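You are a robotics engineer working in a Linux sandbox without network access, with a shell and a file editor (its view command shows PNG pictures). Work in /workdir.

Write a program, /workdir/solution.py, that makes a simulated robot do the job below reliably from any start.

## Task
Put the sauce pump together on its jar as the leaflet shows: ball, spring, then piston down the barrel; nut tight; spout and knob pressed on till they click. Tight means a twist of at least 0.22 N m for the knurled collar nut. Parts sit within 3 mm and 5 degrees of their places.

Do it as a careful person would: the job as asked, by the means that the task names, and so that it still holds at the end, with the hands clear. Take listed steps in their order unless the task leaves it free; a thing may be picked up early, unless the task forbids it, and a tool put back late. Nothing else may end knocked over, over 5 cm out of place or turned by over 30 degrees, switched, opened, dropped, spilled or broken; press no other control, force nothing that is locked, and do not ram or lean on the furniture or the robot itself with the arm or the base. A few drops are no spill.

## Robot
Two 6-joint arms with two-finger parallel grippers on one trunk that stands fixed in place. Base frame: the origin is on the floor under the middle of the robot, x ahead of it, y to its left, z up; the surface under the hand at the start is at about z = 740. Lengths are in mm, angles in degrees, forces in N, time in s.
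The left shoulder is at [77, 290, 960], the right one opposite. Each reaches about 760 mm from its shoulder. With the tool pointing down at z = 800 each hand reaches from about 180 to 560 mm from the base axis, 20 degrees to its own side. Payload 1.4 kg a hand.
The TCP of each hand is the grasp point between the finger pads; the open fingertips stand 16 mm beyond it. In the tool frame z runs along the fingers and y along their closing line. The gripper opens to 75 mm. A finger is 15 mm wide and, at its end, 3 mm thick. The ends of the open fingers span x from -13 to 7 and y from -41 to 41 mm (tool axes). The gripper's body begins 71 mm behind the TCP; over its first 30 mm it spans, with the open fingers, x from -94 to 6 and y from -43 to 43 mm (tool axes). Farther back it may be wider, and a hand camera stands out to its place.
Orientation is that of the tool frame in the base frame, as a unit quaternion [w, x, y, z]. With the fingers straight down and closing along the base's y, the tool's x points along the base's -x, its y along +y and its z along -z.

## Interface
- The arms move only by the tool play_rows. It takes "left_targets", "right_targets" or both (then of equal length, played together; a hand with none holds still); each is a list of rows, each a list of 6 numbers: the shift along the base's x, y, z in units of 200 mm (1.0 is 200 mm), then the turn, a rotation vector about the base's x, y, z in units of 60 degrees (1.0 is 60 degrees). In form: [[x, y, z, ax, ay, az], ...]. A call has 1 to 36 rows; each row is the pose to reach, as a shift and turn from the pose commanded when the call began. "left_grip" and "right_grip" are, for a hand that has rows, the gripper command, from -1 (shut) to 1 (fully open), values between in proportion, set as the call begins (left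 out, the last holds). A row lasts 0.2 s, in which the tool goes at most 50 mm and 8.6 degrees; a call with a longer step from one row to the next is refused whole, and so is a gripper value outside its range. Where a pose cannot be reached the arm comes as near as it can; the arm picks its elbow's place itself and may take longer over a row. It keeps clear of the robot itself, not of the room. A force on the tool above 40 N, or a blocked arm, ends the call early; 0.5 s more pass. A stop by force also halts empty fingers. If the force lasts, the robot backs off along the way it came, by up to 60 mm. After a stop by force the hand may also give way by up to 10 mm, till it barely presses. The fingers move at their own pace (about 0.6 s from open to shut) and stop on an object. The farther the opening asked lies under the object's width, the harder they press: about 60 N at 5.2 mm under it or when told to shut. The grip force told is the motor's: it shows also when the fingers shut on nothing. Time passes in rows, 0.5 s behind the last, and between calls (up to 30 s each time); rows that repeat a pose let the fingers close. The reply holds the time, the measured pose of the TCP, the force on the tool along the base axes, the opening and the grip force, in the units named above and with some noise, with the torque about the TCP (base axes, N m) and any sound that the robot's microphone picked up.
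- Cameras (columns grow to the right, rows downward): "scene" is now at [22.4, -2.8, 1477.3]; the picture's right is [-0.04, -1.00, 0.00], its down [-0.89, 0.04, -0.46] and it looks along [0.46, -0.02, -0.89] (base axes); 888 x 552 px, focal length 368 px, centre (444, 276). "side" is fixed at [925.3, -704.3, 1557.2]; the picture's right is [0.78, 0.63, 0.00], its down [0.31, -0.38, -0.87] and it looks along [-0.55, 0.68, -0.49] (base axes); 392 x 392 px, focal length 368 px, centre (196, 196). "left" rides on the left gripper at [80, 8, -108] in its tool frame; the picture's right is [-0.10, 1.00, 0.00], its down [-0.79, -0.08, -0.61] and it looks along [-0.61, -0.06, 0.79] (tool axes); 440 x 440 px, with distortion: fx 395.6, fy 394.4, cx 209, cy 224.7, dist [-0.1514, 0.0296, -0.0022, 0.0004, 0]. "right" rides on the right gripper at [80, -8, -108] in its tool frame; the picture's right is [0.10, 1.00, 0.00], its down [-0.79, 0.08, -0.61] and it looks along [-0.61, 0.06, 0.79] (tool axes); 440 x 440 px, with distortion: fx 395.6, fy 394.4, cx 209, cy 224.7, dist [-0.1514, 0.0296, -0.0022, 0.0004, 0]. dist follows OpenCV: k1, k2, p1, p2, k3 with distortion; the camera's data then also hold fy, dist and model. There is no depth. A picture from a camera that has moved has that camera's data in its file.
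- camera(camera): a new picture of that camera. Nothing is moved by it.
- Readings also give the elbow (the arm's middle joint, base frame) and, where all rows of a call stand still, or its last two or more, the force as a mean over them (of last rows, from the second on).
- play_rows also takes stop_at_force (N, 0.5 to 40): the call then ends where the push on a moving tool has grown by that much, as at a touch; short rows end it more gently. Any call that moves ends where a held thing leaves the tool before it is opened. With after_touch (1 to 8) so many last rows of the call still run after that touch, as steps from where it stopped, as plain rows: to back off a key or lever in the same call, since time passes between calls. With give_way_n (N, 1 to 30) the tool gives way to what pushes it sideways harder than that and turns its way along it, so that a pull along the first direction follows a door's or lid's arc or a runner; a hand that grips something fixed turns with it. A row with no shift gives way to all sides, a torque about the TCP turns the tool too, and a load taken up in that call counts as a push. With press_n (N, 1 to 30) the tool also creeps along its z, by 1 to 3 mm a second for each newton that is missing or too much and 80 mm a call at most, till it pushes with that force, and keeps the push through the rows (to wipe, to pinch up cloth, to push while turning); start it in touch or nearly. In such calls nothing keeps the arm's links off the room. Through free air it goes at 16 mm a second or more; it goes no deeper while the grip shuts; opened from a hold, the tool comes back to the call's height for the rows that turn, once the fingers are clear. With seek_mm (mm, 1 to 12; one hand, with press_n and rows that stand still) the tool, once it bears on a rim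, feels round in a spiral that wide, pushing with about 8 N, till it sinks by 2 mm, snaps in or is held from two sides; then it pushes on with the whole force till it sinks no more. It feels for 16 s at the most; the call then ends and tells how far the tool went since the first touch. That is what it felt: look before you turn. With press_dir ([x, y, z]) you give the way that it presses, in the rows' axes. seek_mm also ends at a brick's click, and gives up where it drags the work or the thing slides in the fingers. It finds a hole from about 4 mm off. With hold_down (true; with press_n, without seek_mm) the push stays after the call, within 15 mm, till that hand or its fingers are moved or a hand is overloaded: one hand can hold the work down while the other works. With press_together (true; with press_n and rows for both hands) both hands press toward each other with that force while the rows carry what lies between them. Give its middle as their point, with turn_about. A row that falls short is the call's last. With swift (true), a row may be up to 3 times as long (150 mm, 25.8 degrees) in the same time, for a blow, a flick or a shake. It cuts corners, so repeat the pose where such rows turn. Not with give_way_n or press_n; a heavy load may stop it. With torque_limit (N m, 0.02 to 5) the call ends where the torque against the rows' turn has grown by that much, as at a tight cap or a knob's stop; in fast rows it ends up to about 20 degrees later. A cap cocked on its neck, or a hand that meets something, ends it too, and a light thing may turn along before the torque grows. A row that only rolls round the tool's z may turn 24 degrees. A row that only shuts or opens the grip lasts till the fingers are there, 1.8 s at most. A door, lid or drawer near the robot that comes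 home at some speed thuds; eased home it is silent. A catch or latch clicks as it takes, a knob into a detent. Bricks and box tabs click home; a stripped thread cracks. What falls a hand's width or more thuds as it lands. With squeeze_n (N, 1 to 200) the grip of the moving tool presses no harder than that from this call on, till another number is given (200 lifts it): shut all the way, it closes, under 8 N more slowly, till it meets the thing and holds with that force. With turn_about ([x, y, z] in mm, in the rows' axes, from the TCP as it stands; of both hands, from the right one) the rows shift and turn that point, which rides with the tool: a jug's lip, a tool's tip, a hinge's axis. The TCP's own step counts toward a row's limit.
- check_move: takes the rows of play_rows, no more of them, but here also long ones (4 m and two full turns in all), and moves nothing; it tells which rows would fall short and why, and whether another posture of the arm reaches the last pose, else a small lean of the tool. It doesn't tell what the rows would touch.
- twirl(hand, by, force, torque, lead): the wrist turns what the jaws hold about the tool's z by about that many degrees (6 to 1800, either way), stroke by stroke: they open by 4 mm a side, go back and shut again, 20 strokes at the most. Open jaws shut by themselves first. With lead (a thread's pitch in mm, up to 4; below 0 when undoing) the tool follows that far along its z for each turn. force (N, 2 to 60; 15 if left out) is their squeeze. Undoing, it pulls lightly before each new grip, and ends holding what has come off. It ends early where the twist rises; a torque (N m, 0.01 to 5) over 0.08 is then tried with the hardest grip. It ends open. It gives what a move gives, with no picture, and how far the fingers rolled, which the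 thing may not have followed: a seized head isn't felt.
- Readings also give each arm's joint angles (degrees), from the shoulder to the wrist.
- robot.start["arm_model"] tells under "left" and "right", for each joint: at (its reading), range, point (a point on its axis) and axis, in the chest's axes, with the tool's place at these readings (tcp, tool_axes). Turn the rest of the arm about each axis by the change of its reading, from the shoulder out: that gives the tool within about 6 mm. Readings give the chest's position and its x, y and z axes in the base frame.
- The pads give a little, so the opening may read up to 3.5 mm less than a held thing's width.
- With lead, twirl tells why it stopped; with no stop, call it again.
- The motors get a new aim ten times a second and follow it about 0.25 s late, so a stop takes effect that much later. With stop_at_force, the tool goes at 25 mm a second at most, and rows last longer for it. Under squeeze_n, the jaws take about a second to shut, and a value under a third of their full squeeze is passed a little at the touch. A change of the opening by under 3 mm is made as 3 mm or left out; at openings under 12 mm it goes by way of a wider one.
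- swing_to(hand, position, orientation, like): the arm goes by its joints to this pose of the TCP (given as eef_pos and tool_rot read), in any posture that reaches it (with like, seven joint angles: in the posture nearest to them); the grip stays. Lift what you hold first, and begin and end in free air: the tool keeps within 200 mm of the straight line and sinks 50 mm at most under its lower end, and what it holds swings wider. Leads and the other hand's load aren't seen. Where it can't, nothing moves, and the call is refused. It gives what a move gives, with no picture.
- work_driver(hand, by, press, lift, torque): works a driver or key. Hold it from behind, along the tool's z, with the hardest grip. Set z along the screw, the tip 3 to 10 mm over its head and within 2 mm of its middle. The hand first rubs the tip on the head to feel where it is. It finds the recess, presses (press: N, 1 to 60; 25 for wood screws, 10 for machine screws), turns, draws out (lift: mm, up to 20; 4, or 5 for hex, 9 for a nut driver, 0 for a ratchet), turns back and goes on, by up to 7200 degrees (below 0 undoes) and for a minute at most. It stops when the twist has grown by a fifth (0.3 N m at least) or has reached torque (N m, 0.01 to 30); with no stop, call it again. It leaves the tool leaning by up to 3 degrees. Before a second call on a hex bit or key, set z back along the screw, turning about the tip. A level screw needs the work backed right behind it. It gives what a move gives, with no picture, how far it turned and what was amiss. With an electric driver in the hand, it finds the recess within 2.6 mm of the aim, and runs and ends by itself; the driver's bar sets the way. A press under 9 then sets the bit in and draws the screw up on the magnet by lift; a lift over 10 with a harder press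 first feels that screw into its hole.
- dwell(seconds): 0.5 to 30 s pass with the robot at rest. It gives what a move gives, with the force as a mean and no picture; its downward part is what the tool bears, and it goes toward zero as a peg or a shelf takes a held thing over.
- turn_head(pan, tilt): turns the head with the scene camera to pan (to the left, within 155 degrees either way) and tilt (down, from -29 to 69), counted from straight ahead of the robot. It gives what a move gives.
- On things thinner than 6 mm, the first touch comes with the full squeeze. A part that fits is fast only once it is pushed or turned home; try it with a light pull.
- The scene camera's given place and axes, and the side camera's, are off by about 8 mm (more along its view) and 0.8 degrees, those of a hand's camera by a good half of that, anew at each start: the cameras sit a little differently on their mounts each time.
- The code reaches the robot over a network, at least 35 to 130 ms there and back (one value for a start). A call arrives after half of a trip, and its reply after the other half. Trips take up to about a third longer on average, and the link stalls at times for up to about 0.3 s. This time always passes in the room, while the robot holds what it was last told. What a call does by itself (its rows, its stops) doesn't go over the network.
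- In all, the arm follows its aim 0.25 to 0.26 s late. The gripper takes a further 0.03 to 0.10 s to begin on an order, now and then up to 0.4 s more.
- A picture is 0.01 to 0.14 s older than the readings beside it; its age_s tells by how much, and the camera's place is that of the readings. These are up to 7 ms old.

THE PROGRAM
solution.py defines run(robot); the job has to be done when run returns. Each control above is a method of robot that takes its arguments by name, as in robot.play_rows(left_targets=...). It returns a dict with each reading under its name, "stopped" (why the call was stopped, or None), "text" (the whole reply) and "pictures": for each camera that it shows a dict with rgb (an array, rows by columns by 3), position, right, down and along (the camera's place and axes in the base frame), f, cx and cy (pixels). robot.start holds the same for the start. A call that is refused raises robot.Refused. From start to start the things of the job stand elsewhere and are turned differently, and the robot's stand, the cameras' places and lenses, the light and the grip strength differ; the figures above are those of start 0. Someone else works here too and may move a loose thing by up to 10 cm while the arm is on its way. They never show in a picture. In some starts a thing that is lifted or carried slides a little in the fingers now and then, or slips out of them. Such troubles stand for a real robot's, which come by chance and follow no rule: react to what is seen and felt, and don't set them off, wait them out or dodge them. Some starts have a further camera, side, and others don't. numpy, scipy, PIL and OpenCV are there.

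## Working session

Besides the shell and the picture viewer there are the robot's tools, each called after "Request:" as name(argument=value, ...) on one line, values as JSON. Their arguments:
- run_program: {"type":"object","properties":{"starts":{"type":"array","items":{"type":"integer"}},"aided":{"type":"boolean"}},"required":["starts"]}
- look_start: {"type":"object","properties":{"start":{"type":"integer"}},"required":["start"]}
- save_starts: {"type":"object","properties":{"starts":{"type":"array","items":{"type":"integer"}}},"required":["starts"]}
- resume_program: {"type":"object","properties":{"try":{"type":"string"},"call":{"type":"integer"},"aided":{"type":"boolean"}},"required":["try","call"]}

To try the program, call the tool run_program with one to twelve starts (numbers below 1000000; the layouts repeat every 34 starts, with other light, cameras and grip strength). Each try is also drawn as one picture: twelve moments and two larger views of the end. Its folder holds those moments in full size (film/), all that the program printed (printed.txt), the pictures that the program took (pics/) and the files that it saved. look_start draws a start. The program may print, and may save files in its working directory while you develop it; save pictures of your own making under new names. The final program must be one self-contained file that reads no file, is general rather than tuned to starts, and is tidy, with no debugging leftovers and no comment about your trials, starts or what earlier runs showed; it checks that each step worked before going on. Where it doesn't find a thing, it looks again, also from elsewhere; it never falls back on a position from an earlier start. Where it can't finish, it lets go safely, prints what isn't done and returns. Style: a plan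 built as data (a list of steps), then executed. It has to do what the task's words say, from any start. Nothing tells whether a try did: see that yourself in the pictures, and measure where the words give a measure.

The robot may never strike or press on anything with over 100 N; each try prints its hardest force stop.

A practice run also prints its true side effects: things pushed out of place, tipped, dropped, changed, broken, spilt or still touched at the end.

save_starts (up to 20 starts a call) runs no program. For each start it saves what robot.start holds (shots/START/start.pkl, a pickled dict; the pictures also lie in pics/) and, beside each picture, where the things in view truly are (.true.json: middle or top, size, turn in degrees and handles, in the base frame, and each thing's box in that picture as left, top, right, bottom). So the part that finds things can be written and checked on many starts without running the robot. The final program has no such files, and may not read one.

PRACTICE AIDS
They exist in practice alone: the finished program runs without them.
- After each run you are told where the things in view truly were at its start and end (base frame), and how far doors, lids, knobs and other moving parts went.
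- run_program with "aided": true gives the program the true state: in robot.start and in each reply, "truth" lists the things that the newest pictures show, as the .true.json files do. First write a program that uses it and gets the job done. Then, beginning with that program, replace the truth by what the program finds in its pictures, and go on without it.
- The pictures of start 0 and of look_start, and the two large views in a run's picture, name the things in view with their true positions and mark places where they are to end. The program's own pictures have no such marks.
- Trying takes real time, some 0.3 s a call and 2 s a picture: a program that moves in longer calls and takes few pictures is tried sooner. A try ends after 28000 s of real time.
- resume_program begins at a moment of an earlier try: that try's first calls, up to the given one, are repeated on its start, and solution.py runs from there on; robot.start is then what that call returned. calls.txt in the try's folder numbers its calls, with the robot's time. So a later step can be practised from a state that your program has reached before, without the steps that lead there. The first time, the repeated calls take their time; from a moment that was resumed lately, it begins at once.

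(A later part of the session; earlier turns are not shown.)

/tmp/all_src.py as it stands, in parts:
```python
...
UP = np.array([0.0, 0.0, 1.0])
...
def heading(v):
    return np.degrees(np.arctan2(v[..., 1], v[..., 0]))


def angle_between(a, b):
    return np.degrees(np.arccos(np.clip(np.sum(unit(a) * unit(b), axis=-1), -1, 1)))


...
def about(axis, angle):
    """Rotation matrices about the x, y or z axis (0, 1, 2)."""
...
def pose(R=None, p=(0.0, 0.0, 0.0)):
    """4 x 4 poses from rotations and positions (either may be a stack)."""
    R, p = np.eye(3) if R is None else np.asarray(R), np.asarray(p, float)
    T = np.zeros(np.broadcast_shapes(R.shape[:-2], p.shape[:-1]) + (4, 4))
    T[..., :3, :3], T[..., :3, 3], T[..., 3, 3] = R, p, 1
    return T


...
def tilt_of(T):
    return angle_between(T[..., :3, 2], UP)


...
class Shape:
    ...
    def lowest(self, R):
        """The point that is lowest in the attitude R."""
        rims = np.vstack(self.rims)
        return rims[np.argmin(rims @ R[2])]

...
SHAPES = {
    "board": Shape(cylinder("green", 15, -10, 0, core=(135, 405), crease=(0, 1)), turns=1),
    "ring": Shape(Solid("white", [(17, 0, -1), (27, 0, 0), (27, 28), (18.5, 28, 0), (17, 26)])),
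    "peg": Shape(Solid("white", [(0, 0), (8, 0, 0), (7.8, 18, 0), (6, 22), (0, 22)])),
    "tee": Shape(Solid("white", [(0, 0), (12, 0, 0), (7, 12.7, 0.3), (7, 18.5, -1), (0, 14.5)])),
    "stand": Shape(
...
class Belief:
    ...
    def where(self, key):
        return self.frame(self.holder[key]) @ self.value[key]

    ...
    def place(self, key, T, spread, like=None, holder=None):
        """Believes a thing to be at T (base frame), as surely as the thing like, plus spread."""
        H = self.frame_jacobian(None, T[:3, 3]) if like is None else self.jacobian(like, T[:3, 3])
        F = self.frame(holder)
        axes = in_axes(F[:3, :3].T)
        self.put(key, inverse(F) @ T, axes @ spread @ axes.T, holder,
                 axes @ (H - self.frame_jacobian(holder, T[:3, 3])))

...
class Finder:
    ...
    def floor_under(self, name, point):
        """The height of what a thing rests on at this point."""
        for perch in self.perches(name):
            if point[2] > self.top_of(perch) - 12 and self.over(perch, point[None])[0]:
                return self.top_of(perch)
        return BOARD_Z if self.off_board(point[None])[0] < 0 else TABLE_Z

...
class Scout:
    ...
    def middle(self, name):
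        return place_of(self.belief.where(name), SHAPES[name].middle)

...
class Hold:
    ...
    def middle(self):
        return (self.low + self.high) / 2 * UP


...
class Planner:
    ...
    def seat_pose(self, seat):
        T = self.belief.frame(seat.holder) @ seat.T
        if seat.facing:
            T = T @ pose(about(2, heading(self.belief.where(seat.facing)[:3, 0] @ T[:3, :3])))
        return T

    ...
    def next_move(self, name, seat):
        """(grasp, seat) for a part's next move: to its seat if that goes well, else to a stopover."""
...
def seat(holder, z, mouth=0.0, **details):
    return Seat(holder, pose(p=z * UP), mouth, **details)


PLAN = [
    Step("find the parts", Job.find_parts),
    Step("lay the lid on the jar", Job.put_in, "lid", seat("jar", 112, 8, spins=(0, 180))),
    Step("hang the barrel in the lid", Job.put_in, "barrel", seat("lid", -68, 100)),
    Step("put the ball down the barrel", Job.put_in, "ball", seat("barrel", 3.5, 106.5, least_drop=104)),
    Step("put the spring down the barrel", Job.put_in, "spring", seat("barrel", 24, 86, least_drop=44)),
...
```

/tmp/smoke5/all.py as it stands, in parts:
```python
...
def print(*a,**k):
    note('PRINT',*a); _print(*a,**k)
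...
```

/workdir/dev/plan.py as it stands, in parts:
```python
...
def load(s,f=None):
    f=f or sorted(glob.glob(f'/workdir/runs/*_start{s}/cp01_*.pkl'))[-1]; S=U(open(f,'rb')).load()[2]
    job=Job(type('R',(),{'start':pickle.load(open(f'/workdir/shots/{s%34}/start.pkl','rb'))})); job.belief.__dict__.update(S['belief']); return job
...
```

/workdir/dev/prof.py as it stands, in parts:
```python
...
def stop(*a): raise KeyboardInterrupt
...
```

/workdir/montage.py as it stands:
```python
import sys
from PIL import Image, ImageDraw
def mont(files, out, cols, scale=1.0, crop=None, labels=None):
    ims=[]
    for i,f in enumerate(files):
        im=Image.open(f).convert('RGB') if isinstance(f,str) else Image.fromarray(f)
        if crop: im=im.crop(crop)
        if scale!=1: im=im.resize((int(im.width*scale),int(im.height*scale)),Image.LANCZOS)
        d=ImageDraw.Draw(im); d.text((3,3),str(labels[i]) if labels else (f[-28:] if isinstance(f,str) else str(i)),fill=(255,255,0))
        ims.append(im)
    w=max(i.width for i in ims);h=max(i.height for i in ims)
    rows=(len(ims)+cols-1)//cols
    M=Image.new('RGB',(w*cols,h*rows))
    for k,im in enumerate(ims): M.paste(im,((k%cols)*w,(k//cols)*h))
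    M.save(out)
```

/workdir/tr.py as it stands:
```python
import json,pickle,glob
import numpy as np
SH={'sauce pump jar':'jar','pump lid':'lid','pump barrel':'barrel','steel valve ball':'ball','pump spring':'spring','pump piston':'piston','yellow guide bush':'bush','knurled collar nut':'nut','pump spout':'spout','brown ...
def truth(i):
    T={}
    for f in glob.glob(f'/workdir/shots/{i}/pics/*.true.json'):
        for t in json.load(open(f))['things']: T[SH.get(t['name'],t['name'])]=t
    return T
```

```bash
cd /workdir && cat src/f_rig.py; sed -n 1,70p src/c_robot.py
```

```text
# ---------------------------------------------------------------- moving the arms

ROW_UNITS = np.array([200.0] * 3 + [60.0] * 3)
# Shaking the joints by this much, ever less, frees them from their friction.
SHAKE = 0.85 * np.array([1, 1, -1, 1, 1, 1])
JOINT_STIFFNESS = np.array([80.0, 80, 80, 10, 10, 10])  # N m per radian
OTHER = {"left": "right", "right": "left"}


def paced(hand, path, speed):
    """Rows along a path of motor angles, at most speed mm each, gentle at both ends."""
    dense = np.vstack([np.linspace(a, b, 16, endpoint=False) for a, b in zip(path, path[1:])] + [path[-1]])
    T = forward(hand, dense)
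    steps = difference(T[1:], T[:-1])
    cost = np.max([norm(steps[:, :3]), 5.8 * norm(steps[:, 3:]), 4.0 * np.abs(np.diff(dense, axis=0)).max(1)], 0)
    run = np.r_[0, np.cumsum(cost + 1e-6)]
    count = int(run[-1] / speed + 2.5) if run[-1] > speed / 2 else 1
    pace = np.minimum(np.minimum(np.arange(count) + 1, count - np.arange(count)), 3)
    marks = np.cumsum(pace) / pace.sum() * run[-1]
    return np.stack([np.interp(marks, run, column) for column in dense.T], -1)


class Rig:
    """The robot's controls, with the poses last commanded and the estimate kept up to date."""

    def __init__(self, robot):
        self.robot, self.reply = robot, dict(robot.start)
        self.belief = Belief(robot.start)
        self.aim = {hand: reading_pose(robot.start, hand) for hand in BASES}
        self.adrift = set()  # hands whose command is only roughly known since a stop
        self.opening = {hand: OPEN for hand in BASES}  # before the fingers were last shut
        self.sounds = []

    def gap(self, hand):
        return float(self.reply[hand + "_finger_gap"])

    def force(self, hand):
        return np.array(self.reply[hand + "_ft_force"], float)

    def twist(self, hand):
        return float(self.reply[hand + "_moment"][2])

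    def squeeze(self, hand):
        return float(self.reply[hand + "_finger_force"])

    def heard(self, *words):
        """Whether one of these sounds was picked up since the list of sounds was last cleared."""
        return any(word in sound for sound in self.sounds for word in words)

    def commanded(self, hand):
        return solve(hand, self.aim[hand])[0]

    def ask(self, control, **arguments):
        """Calls one of the robot's controls, and keeps what its microphone has picked up."""
        try:
            reply = getattr(self.robot, control)(**arguments)
        except self.robot.Refused as refusal:
            raise Failed(f"{control} was refused: {refusal}") from None
        self.sounds += [line for line in reply["text"].splitlines() if "heard" in line]
        return reply

    def take(self, reply):
        self.reply.update(reply)
        for hand in BASES:
            self.belief.follow(hand, reading_pose(reply, hand))

    def rows(self, hand, motors):
        rows = difference(forward(hand, motors), self.aim[hand])
        for before, turn in zip(rows[:, 3:], rows[1:, 3:]):
            if norm(turn - before) > 180:
                turn -= 360 * unit(turn)
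        return {hand + "_targets": (rows / ROW_UNITS).tolist()}

    def allows(self, hand, motors):
        """Whether the robot's own check passes these rows."""
        some = np.unique(np.linspace(0, len(motors) - 1, 36).astype(int))
        return "fall short" not in self.ask("check_move", **self.rows(hand, motors[some]))["text"]

    def play(self, hand, motors, grip=None, **options):
        """Plays rows of motor angles, and fails if they are stopped."""
        if grip is not None:
            self.opening[hand] = grip or self.opening[hand]
            options[hand + "_grip"] = float(np.clip(2 * grip / OPEN - 1, -1, 1))
        for first in range(0, len(motors), 20):
            part = np.asarray(motors[first:first + 20])
            reply = self.ask("play_rows", **self.rows(hand, part), **options)
            self.take(reply)
            stop = reply["stopped"] or ("out of reach" if "out of reach" in reply["text"] else None)
            if stop:
                self.aim[hand] = reading_pose(reply, hand)
                self.adrift.add(hand)
                raise Failed(f"the {hand} arm was stopped: {stop}")
            self.aim[hand] = forward(hand, part[-1])

    def go(self, hand, path, speed=42, hold=1, **options):
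        """Follows a path of motor angles."""
        rows = paced(hand, [self.commanded(hand), *path], speed)
        self.play(hand, [*rows] + [rows[-1]] * hold, **options)

    def line(self, hand, T, start=None):
        """Motor angles along the straight way to the tool pose T."""
        start = self.belief.arm_at(hand, self.commanded(hand))[2] if start is None else start
        delta = difference(T, start)
        shares = np.linspace(0, 1, int(norm(delta[:3]) / 12) + 2)[1:]
        motors, room = self.belief.motors_for(hand, np.array([nudged(start, t * delta) for t in shares]))
        if room.min() < -1:
            raise Failed(f"the {hand} arm does not reach")
        return motors

    def rise(self, hand, height, speed=14, **options):
        """Goes up, as far as the arm reaches."""
        T = self.belief.tool(hand)
        heights = np.linspace(0, height, 9)[1:]
        path = []
        for h in heights:
            motors, room = self.belief.motors_for(hand, raised(T, h))
            if room < 0:
                break
            path.append(motors)
        if path:
            self.go(hand, path, speed, **options)

    @staticmethod
    def shake(motors, size=1.0):
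        return [motors + share * SHAKE for share in [*np.linspace(size, 0, 9) * (-1) ** np.arange(9), 0]]

    def settle(self, hand, T, within=0.6, point=(0.0, 0.0, 0.0), by_way_of=None):
        """Brings the tool, in free air, to T, and its point (tool frame) exactly so."""
        aim = T
        for _ in range(5):
            path, speed = (self.line(hand, aim), 25) if by_way_of is None else (by_way_of, 42)
            rows, by_way_of = paced(hand, [self.commanded(hand), *path], speed), None
            self.play(hand, [*rows[:-1], *self.shake(rows[-1])])
            self.belief.links[hand] = self.belief.motors[hand]
            if hand in self.adrift:
                self.adrift.remove(hand)
                self.aim[hand] = reading_pose(self.reply, hand)
            miss = difference(self.belief.tool(hand) @ pose(p=point), T @ pose(p=point))
            if norm(miss[:3] * [1, 1, 0.6]) < within and norm(miss[3:]) < 0.7:
                return
            aim = shifted(aim, -0.5 * np.clip(miss[:3], -3, 3))

    def set_gap(self, hand, gap, squeeze=None):
        options = {} if squeeze is None else {"squeeze_n": squeeze}
        self.play(hand, [self.commanded(hand)], grip=gap, **options)

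    def pushing(self, hand, motors, point, force):
        """The motor angles that make the soft arm, held at these, exert a force at a point."""
        points, axes, _ = self.belief.arm_at(hand, motors)
        torques = np.cross(axes, (point - points) / 1000) @ force
        return motors + torques / JOINT_STIFFNESS / RAD


# ---------------------------------------------------------------- the robot's own shape

OPEN = 75.0
# Cross-sections of a finger: z, and there its least x, greatest x and thickness.
FINGER = [(16.0, -9.0, 5.2, 3.0), (-11.0, -30.0, 5.8, 7.3), (-52.0, -60.0, 6.5, 23.5)]
# The finger's outline as its camera sees it: (z, x) of the back edge, (z, thickness) in front.
FINGER_BACK = np.array([(-32, -43.1), (-20, -35.0), (0, -22.3), (6, -17.9), (12, -12.3), (16, -8.7)])
FINGER_FRONT = np.array([(-40, 18.6), (-12, 7.5), (-6, 6.5), (16, 2.9)])
FINGER_PAD = 0.75


def box(low, high):
    return np.array(list(itertools.product(*zip(low, high))), float)


def gripper_pieces(gap):
    """Corners of convex pieces in the tool frame: the fingers' four first, then the rest."""
    pieces = [np.array([(x, side * (gap / 2 + t), z) for z, back, front, thick in FINGER[k:k + 2]
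                        for x in (back, front) for t in (0, thick)])
              for k in (0, 1) for side in (-1, 1)]
    half = max(gap / 2 + 36, 56)
    camera = carry(pose(about(1, -37.7), (80, 0, -108)), box((-13, -21, -26), (13, 21, 0)))
    return pieces + [box((-92, -half, -71), (7, half, -52)), box((-94, -45, -95), (7, 45, -71)),
                     box((-76, -32, -200), (-12, 32, -95)), camera, box((-12, -12, -130), (80, 12, -116))]


class Fingers:
    """The fingers as a shape to fit, which tells how their camera sits."""
    colour, size, width, spacing, middle = "black", 48.0, 48.0, 2.0, np.zeros(3)

    def __init__(self, gap):
        self.solids, rows, points = (self,), [], []
        z = np.arange(15.0, -38, -1.5)
        for side in (-1, 1):
            inner = np.c_[np.interp(z, *FINGER_BACK.T), 0 * z + side * (gap / 2 + FINGER_PAD), z]
            outer = np.c_[5.4 - z / 50, side * (gap / 2 + np.interp(z, *FINGER_FRONT.T)), z]
            tip = np.array([(5.1, side * (gap / 2 + t), 16.0) for t in (1.3, 1.8, 2.3)])
            for line, outward in ((inner[z > -31], (0, -side, 0)), (outer, (0, side, 0)), (tip, UP)):
                rows.append(np.c_[line, unit(np.gradient(line, axis=0)),
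                                  np.tile([*outward, 1, 0], (len(line), 1))])
            points.append((inner + outer) / 2)
        self.rows, self.points = np.vstack(rows), np.vstack(points)
        self.normals = np.tile([0.7, 0, -0.7], (len(self.points), 1))
        self.colours = np.array([self.colour] * len(self.points))

    def outline(self, eye, spacing):
        return self.rows

    def hides(self, points, eye):
        return np.zeros(len(points), bool)


class Cloud:
    """Points on the surface of a piece that moves with the tool."""

    def __init__(self, points, padding=0.0):
        self.points, self.padding = points, padding
        self.centre = (points.min(0) + points.max(0)) / 2
        self.radius = norm(points - self.centre).max() + padding


def hexahedron_cloud(corners, spacing, padding):
    cube = corners.reshape(2, 2, 2, 3)
    steps = [np.linspace(0, 1, int(norm(np.diff(cube, axis=k)).max() / spacing + 2)) for k in range(3)]
    points = np.einsum("ai,bj,ck,ijkx->abcx", *[np.c_[1 - t, t] for t in steps], cube)
    inner = np.zeros(points.shape[:3], bool)
    inner[1:-1, 1:-1, 1:-1] = True
    return Cloud(points[~inner], padding)
```

```bash
cd /workdir && cat dev/lib.py | head -20; cat > dev/flip.py <<'E'
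# flip.py start part tilt... : plan for a part put at such tilts where it stands
__name__='x'; exec(open('/workdir/dev/plan.py').read())
s=int(sys.argv[1]); n=sys.argv[2]
for tilt in map(float,sys.argv[3:]):
    job=load(s); b=job.belief
    for st in PLAN[1:]:
        if st.part==n: break
        b.place(st.part,job.planner.seat_pose(st.seat),np.eye(6),st.seat.holder,st.seat.holder)
    R=about(2,float(s*37%360))@about(1,tilt); p=job.scout.middle(n); fl=job.scout.finder.floor_under(n,p)
    mid=R@SHAPES[n].middle
    b.place(n,pose(R,[p[0]-mid[0],p[1]-mid[1],fl-R[2]@SHAPES[n].lowest(R)]),np.eye(6))
    t=time.time(); out='S%d %s %s tilt %.0f dir %.0f:'%(s,n,job.scout.middle(n).round(),tilt_of(b.where(n)),heading(b.where(n)[:3,2]))
    for k in range(4):
        try: g,stop=job.planner.next_move(n,st.seat)
        except Failed as e: out+=' FAIL'; break
        tool=b.where(n)@g.T
        out+=' | %s %.1f lean %.0f s%.0f vert %.0f sw %.0f -> %s'%(g.hand[0],g.cost,angle_between(g.T[:3,2],-UP)*(1 if g.T[2,0]<=1e-6 else -1),(g.hold.low+g.hold.high)/2,angle_between(tool[:3,2],-UP),g.swing,stop.holder or ('lie%.0f'%heading(stop.T[:3,2]) if tilt_of(stop.T)>30 else 'stand')+str(stop.T[:2,3].round()))
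        if stop.holder: break
        b.place(n,stop.T,np.eye(6))
    print(out,'%.0fs'%(time.time()-t),flush=True)
E
ls runs/*/cp01_* | sed 's/.*start//; s/\/.*//' | sort -n | uniq | tr '\n' ' '; (timeout 500 python3 dev/flip.py 175 nut 90 180 & timeout 500 python3 dev/flip.py 175 knob 90 180; wait)
```

```text
import glob,pickle,sys,time
sys.path.insert(0,'/workdir')
_src=''.join(open(f).read() for f in sorted(glob.glob('/workdir/src/*.py')))
open('/tmp/all_src.py','w').write(_src)
exec(compile(_src,'/tmp/all_src.py','exec'))
from tr import truth
from montage import mont
np.set_printoptions(precision=2,suppress=True,linewidth=170)
def tpose(n,t):
    """pose of an upright thing from truth"""
    c=np.array(t['centre'],float); y=t['yaw']
    if n=='spout':
        R=about(2,y-90.); return pose(R,[*(c-R@[42,0,0])[:2],762.6])
    if n=='board': return pose(about(2,y+90.),[c[0],c[1],750])
    if n=='leaflet':
        R=about(2,y+90.); return pose(R,[*(c-R@[95,0,0])[:2],740])
    return pose(about(2,y-90. if n in('jar','lid') else 0.),[c[0],c[1],t['foot_top_z'][0]])
def overlay(pic,items,scale=3,crop=None,gamma=.75):
    im=cv2.resize((255*(pic.rgb/255)**gamma).astype(np.uint8),None,fx=scale,fy=scale,interpolation=cv2.INTER_CUBIC)
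    b=cv2.resize((pic.clear<9e3).astype(np.uint8),None,fx=scale,fy=scale,interpolation=cv2.INTER_NEAREST); im[(b>0)&(cv2.erode(b,np.ones((3,3)))==0)]=(0,255,255)
2 4 5 7 9 11 12 13 16 18 22 23 26 30 32 33 115 118 120 124 128 132 134 136 141 142 144 150 158 168 171 173 174 175 176 179 180 190 192 193 197 209 219 229 233 235 238 239 240 248 253 263 267 269 306 307 308 309 310 316 318 320 323 325 327 330 S175 knob [ 275. -339.  768.] tilt 90 dir -5: | r 1.2 lean 88 s8 vert 2 sw 0 -> spout 0s
S175 nut [ 194. -272.  778.] tilt 90 dir -5: | r 1.3 lean 76 s16 vert 17 sw 0 -> lid 1s
S175 knob [ 275. -339.  760.] tilt 180 dir -5: | r 3.6 lean 140 s8 vert 40 sw 0 -> lie90[259.   9.] | r 1.2 lean 88 s8 vert 2 sw 0 -> spout 2s
S175 nut [ 194. -272.  766.] tilt 180 dir -5: | r 2.9 lean 145 s16 vert 35 sw 0 -> lie90[259.   4.] | r 1.3 lean 76 s16 vert 15 sw 0 -> lid 3s
```

```bash
cd /workdir; for d in runs/03[6-9]_* runs/04[01]_*; do echo "$(basename $d): $(grep -v '^$' $d/printed.txt | wc -l) $(tail -1 $d/printed.txt | cut -c1-70)"; done | grep -v ': 1 The pump'
```

```text
036_start209: 4 The pump is together.
037_start216: 2 The pump is together.
037_start219: 10 not done: put the ball down the barrel; put the spring down the barrel
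037_start225: 3 The pump is together.
037_start229: 9 not done: put the ball down the barrel; put the spring down the barrel
037_start233: 9 not done: put the ball down the barrel; put the spring down the barrel
037_start235: 9 not done: put the ball down the barrel; put the spring down the barrel
037_start244: 2 The pump is together.
038_start219: 10 not done: from put the ball down the barrel
038_start229: 1 stopped early
038_start233: 1 stopped early
038_start235: 1 stopped early
040_start238: 6 The pump is together.
040_start239: 5 The pump is together.
040_start240: 10 The pump is together.
040_start248: 5 The pump is together.
040_start253: 5 The pump is together.
040_start263: 6 The pump is together.
040_start267: 5 The pump is together.
040_start269: 7 The pump is together.
041_start249: 3 The pump is together.
041_start251: 2 The pump is together.
041_start256: 6 The pump is together.
041_start268: 3 The pump is together.
041_start271: 2 The pump is together.
041_start297: 2 The pump is together.
041_start301: 10 not done: put the piston down the barrel; slide the bush down the rod;
```

```bash
cd /workdir && ls runs/041_start301 runs/041_start301/film; cat runs/041_start301/printed.txt | cut -c1-150; ls runs/041_start301/pics | grep png | tail -12; tail -5 runs/041_start301/calls.txt; sed -n 70,130p src/c_robot.py
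```

```text
runs/041_start301:
calls.txt
film
film.png
pics
printed.txt
solution.py

runs/041_start301/film:
00_0s.png
01_54s.png
02_149s.png
03_235s.png
04_320s.png
05_465s.png
06_618s.png
07_658s.png
08_726s.png
09_779s.png
10_852s.png
11_893s.png
lay the lid on the jar: the left arm was stopped: stopped in row 7 (left hand): the held thing left the tool; the commanded pose is now the measured o
put the piston down the barrel: no grasp takes the piston to its place
put the piston down the barrel: no grasp takes the piston to its place
put the piston down the barrel: no grasp takes the piston to its place
put the piston down the barrel: no grasp takes the piston to its place
put the piston down the barrel: no grasp takes the piston to its place
put the piston down the barrel: no grasp takes the piston to its place
put the piston down the barrel: no grasp takes the piston to its place
put the piston down the barrel: no grasp takes the piston to its place
not done: put the piston down the barrel; slide the bush down the rod; set the nut on the lid's neck; screw the nut tight; press the spout on, over th
413_left.png
416_left.png
419_scene.png
422_scene.png
423_scene.png
426_left.png
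429_left.png
432_scene.png
435_scene.png
436_scene.png
439_left.png
442_left.png
402 872.2 s camera
403 888.3 s play_rows
404 889.1 s play_rows
405 889.2 s check_move
406 893.2 s play_rows

@functools.lru_cache(64)
def gripper_clouds(gap):
    detail = [(5, 0)] * 2 + [(8, 1)] * 2 + [(15, 3)] * 5
    return [hexahedron_cloud(piece, *d) for piece, d in zip(gripper_pieces(gap), detail)]


class Boxes:
    """The boxes round some pieces, as an obstacle."""

    def __init__(self, pieces):
        self.centres = np.array([(piece.max(0) + piece.min(0)) / 2 for piece in pieces])
        self.halves = np.array([np.ptp(piece, axis=0) / 2 for piece in pieces])

    def distance(self, points):
        d = np.abs(points[..., None, :] - self.centres) - self.halves
        return (norm(np.maximum(d, 0)) + np.minimum(d.max(-1), 0)).min(-1)

    def hides(self, points, eye, slack):
        faces = self.centres[:, None] + (self.halves[:, None] + slack) * [[-1], [1]]
        shares = (faces - eye) / (points - eye + 1e-9)[:, None, None]
        return np.any(np.maximum(shares.min(2).max(-1), 0) < np.minimum(shares.max(2).min(-1), 1), -1)


class Balls:
    def __init__(self, centres, radii):
        self.centres, self.radii = centres, radii

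    def distance(self, points):
        return (norm(points[..., None, :] - self.centres) - self.radii).min(-1)


def skeleton(points, axes):
    """An arm's shoulder, elbow, forearm's bend, knuckle, wrist and wrist motor."""
    shoulder, elbow, knuckle, wrist = np.moveaxis(points[..., 1:5, :], -2, 0)
    bend = 0.75 * elbow + 0.25 * knuckle + 0.15 * np.cross(knuckle - elbow, axes[..., 2, :])
    return np.stack([shoulder, elbow, bend, knuckle, wrist, wrist + 60 * axes[..., 4, :]], -2)


# Balls along the skeleton: after which of its points, at what share of the way, how large.
LINKS = np.array([(0, 0, 50)] + [(0, t, 42) for t in np.arange(1, 7) / 6] + [(2, t, 42) for t in np.arange(6) / 5]
                 + [(3, 0.5, 42), (3, 1, 42), (4, 1, 42)])
FAR_FROM_HAND = 10  # so many of them, from the shoulder out, can be met by the arm's own hand


def link_balls(points, axes):
    bones, first = skeleton(points, axes), LINKS[:, 0].astype(int)
    return bones[..., first, :] + np.diff(bones, axis=-2)[..., first, :] * LINKS[:, 1:2]


TABLE = Boxes([box((100, -900, 600), (1100, 900, TABLE_Z))])
TRUNK = Boxes([box((-300, -520, 798), (156, 520, 868)), box((-300, -520, 600), (142, 520, 874)),
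               box((-60, -50, 870), (50, 50, 1500))]
              + [box(base - [36, 36, 100], base + [36, 36, 0]) for base in BASES.values()])


def raised(T, height):
    """Tool poses so much higher; beside the trunk they also draw away from its beam."""
    return shifted(T, height * (UP + 0.35 * ramp(T[..., 0, 3:], 200, 188) * [1, 0, 0]))
```

```bash
cd /workdir && python3 -c "
from montage import mont
d='runs/041_start301/'
mont([d+'pics/436_scene.png',d+'pics/439_left.png',d+'pics/442_left.png'],'v/a.png',3,1.0)
"; sed -n 125,150p runs/041_start301/calls.txt | tr '\n' ';'
```

```text
125 283.0 s check_move;126 286.2 s play_rows;127 286.3 s camera;128 287.1 s check_move;129 288.9 s play_rows;130 289.7 s play_rows;131 289.8 s camera;132 291.8 s play_rows;133 291.9 s camera;134 295.2 s play_rows;135 297.8 s play_rows;136 300.4 s play_rows;137 303.0 s play_rows;138 305.6 s play_rows;139 307.1 s play_rows;140 308.9 s play_rows;141 309.0 s camera;142 310.2 s check_move;143 311.4 s play_rows;144 313.6 s play_rows;145 315.0 s play_rows;146 315.6 s check_move;147 320.0 s play_rows;148 320.1 s camera;149 321.2 s camera;150 324.8 s play_rows;
```

View /workdir/v/a.png

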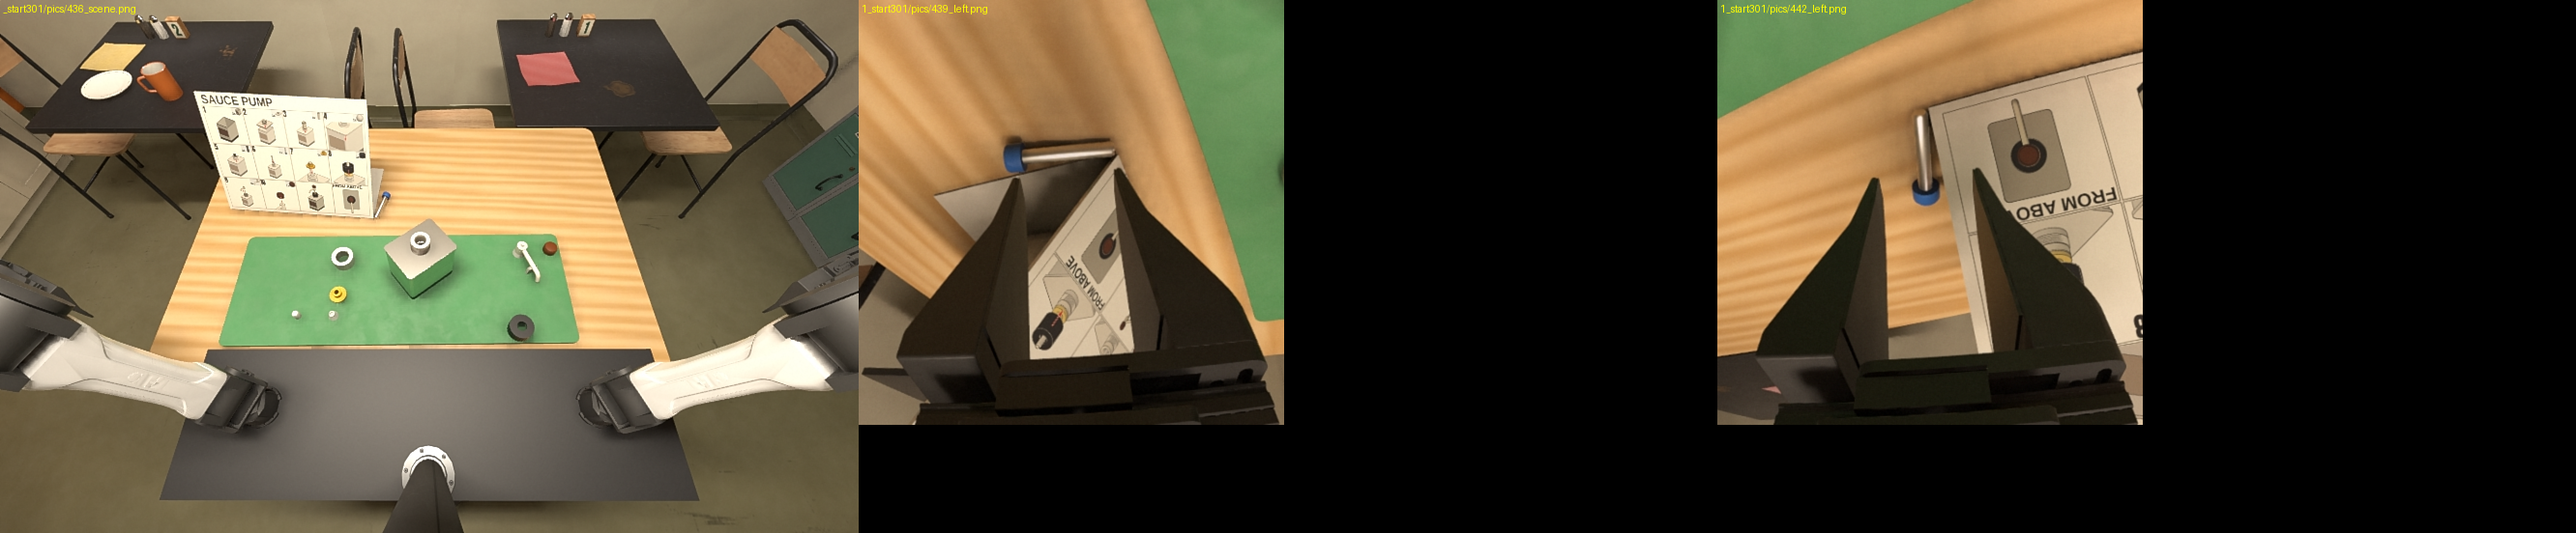

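```bash
cd /workdir && awk '/STEP 7/{f=1} f' runs/042_start310/log.txt | grep -v '\] pic ' | cut -c1-200 | tail -45; cat src/h_eyes.py | sed -n 1,110p
```

```text
[594] load left 0.91 0.91
[595] in hand [-1.  -0.   1.8  0.3 -0.4 -0.1] 54.9
[595] miss [-0.1 -1.5 -0.2  0.   0.7 -0.2]
[599] load left 0.91 0.91
[600] in hand [-1.  -0.   1.7  0.2 -0.5 -0.1] 54.9
[600] miss [1.4 0.  0.6 0.2 0.4 0.1]
[604] load left 0.91 0.91
[605] in hand [-1.  -0.   1.7  0.2 -0.4 -0.1] 54.9
[606] entry [ -0.1   0.2  68.1  -0.6  -1.7 -71.8] [ 0.2 -0.2  0.1] drop 0.0
[607] down [ -0.1   1.2  58.   -0.2  -1.  -71.9] [ 1.5 -1.1 -1.3]
[608] down [ -0.3   1.1  48.7   0.   -0.2 -71.9] [-0.3  1.3  1. ]
[609] down [ -0.1   1.1  28.    0.1  -0.1 -71.9] [-0.8  0.4  0.2]
[610] down [ -1.5  -3.   16.    0.5   1.4 -71.9] [-4.1  1.   6.8]
[611] wiggle [ -1.4  -2.7  15.6   0.4   1.4 -72.1] [-2.5  0.1  5.1]
[612] wiggle [ -1.9  -2.5  15.2   0.5   1.4 -72.2] [-4.6  0.3  5.9]
[613] wiggle [ -1.7  -2.2  14.8   0.5   1.4 -72.2] [-2.9  1.4  5.2]
[617] load left 0.87 0.87
[618] in hand [-1.5 -0.   1.7  0.3 -0.6 -0.1] 54.9
[618] miss [-1.1  0.7  4.   0.4  1.6 -0.2]
[624] load left 0.87 0.87
[625] in hand [-1.2 -0.   1.5  0.2 -0.5 -0.1] 54.9
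[625] miss [-0.6 -1.1 -0.1  0.2  0.7 -0.1]
[630] load left 0.86 0.86
[631] in hand [-1.2 -0.   1.6  0.2 -0.5 -0.1] 54.9
[631] miss [ 1.  -0.1  0.6  0.2  0.5  0. ]
[637] load left 0.87 0.86
[638] in hand [-1.2 -0.   1.6  0.2 -0.5 -0.1] 54.9
[638] miss [ 1.  -1.7 -0.7  0.   0.7 -0.3]
[644] load left 0.82 0.81
[645] in hand [-1.6 -0.   2.   0.2 -0.5 -0.1] 54.1
[646] entry [ -0.7  -1.2  68.4  -0.6  -1.7 -71.8] [-1.3  2.3 -4.3] drop 0.0
[647] down [ -0.9   0.7  56.6  -0.2  -1.  -72. ] [ 1.4 -0.3  0.5]
[648] down [ -1.3   0.   48.5   0.1  -0.3 -72. ] [ 0.3 -0.1  0.6]
[649] down [ -1.3   0.3  28.9   0.2  -0.1 -72.1] [-0.9 -0.5  1.5]
[650] down [ -3.   -7.   18.3   0.8   2.2 -71.9] [-1.6  0.4  3.7]
[651] wiggle [ -2.8  -6.7  17.8   0.8   2.3 -72. ] [-2.8  0.7  3.3]
[652] wiggle [ -3.3  -6.3  17.5   0.9   2.4 -72.2] [-1.8  0.5  5.2]
[653] wiggle [ -3.4  -6.   17.2   0.9   2.2 -72.2] [0.2 0.5 6.3]
[655] load left 0.93 0.92
[656] in hand [ 1.6 -0.4 -1.3  0.1 11.4 -1.2] 53.8
[656] TRACE 
[656] PRINT set the nut on the lid's neck: the nut did not go into its place
[657] PRINT while stopping: the nut cannot be put down as it is held
[663] PRINT not done: from set the nut on the lid's neck
[663] END t 1199.9 real 1663
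# ---------------------------------------------------------------- looking

# Things in the order in which they are matched: the plainest first.
TRACKED = ["jar", "lid", "board", "nut", "ring", "barrel", "bush", "spout", "piston", "knob",
           "tee", "peg", "spring", "ball", "leaflet"]


def bar(a, b, radius):
    """Corners of a square bar from a to b."""
    return carry(pose(turn_onto(UP, unit(b - a)), a), box((-radius, -radius, -radius),
                                                          (radius, radius, norm(b - a) + radius)))


def fit_noise(shape, T):
    """What no fit can be sure of: most of all its distance, which follows from its size."""
    centre = place_of(T, shape.middle)
    along = np.r_[centre * 0.3 / min(shape.size, shape.width, 80), 0, 0, 0]
    return FIT_NOISE * max(1, centre[2] / 200) ** 2 + np.outer(along, along)


class Eyes:
    """Takes pictures and matches the things in them to the estimate."""

    def __init__(self, rig, space):
        self.rig, self.space, self.belief = rig, space, rig.belief
        self.sure = set()  # the things that have been made sure of
        self.gains, self.picture = {}, None
        self.finger_fits = {hand: 0 for hand in BASES}

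    def turn_head(self, pan, tilt):
        self.rig.take(self.rig.ask("turn_head", pan=pan, tilt=tilt))
        self.belief.forget("scene")

    def shoot(self, camera):
        data = self.rig.ask("camera", camera=camera)["pictures"][camera]
        picture = Picture(camera, data, self.gains.get(camera))
        self.gains[camera] = picture.gain
        if camera in BASES:
            self.belief.follow(camera, camera_pose(data) @ inverse(self.belief.nominal_mount[camera]))
            self.fit_fingers(picture)
        elif camera not in self.belief.value:
            T = camera_pose(data)
            axes = in_axes(T[:3, :3])
            self.belief.put(camera, T, axes @ spread_of(6, 12, 0.7, 0.7) @ axes.T)
        self.mask_robot(picture)
        self.picture = picture
        return picture

    def fit_fingers(self, picture):
        hand = picture.camera
        if self.rig.gap(hand) > 20 and not self.space.load(hand) and self.finger_fits[hand] < 8:
            fit = self.match(picture, hand + " fingers", Fingers(self.rig.gap(hand)), ())
            self.finger_fits[hand] += fit is not None and fit.accepted

    def mask_robot(self, picture):
        into_camera = inverse(self.belief.where(picture.camera))
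        for hand in BASES:
            points, axes, T = self.belief.arm_at(hand, self.belief.links[hand])
            pieces = [carry(T, piece) for piece in gripper_pieces(self.rig.gap(hand))]
            if hand == picture.camera:
                pieces = pieces[:6]
            else:
                bones = skeleton(points, axes)
                pieces += [bar(a, b, 38) for a, b in zip(bones, bones[1:])]
            for piece in pieces:
                picture.block(carry(into_camera, piece), 3)
        if picture.camera not in BASES:
            picture.block(carry(into_camera, box((-50, -450, 700), (146, 450, 868))), 4)

    def hiders(self, name, camera):
        """The other things that may stand before this one, in the camera's frame."""
        into_camera = inverse(self.belief.where(camera))
        return [(SHAPES[other], into_camera @ self.belief.where(other)) for other in self.space.things()
                if other not in (name, "board")] + [(TRUNK, into_camera)] * (camera in BASES)

    def match(self, picture, key, shape, others, least=0.55):
        """Fits one thing and, if the fit is good, takes it into the estimate."""
        expected, H = self.belief.relative(key, picture.camera)
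        noise = fit_noise(shape, expected) + LOOSE_FIT.get(key, 0.0)
        fit = fit_shape(picture, shape, expected, H @ self.belief.P @ H.T + noise, others)
        if fit is not None and fit.matched > least and fit.surprise < 28:
            self.belief.update(H, difference(fit.T, expected), fit.information, noise)
            fit.accepted = True
        return fit

    def in_sight(self, picture, name):
        """What share of a thing's outline the picture should show."""
        shape = SHAPES[name]
        T = inverse(self.belief.where(picture.camera)) @ self.belief.where(name)
        centre = place_of(T, shape.middle)
        half = picture.size / 2 / picture.focal
        if centre[2] < 30 or np.any(np.abs(centre[:2]) > 1.1 * half * centre[2] + shape.radius):
            return 0.0
        if shape.radius * picture.focal[0] / centre[2] < 4.5:
            return 0.0
        view = View(picture, shape, T, self.hiders(name, picture.camera))
        return view.share() if len(view.rows) >= 10 else 0.0

    def track(self, picture, names, least=0.55):
        """The fits of those of the things that the picture shows well enough."""
        fits = {}
        for name in names:
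            if name in self.belief.value and self.in_sight(picture, name) > LEAST_SHARE.get(name, 0.25):
                fit = self.match(picture, name, SHAPES[name], self.hiders(name, picture.camera), least)
                if fit is not None:
                    fits[name] = fit
        return fits

    def agreement(self, picture, name):
        """What share of a thing's edges can be matched; the estimate stays as it is."""
```

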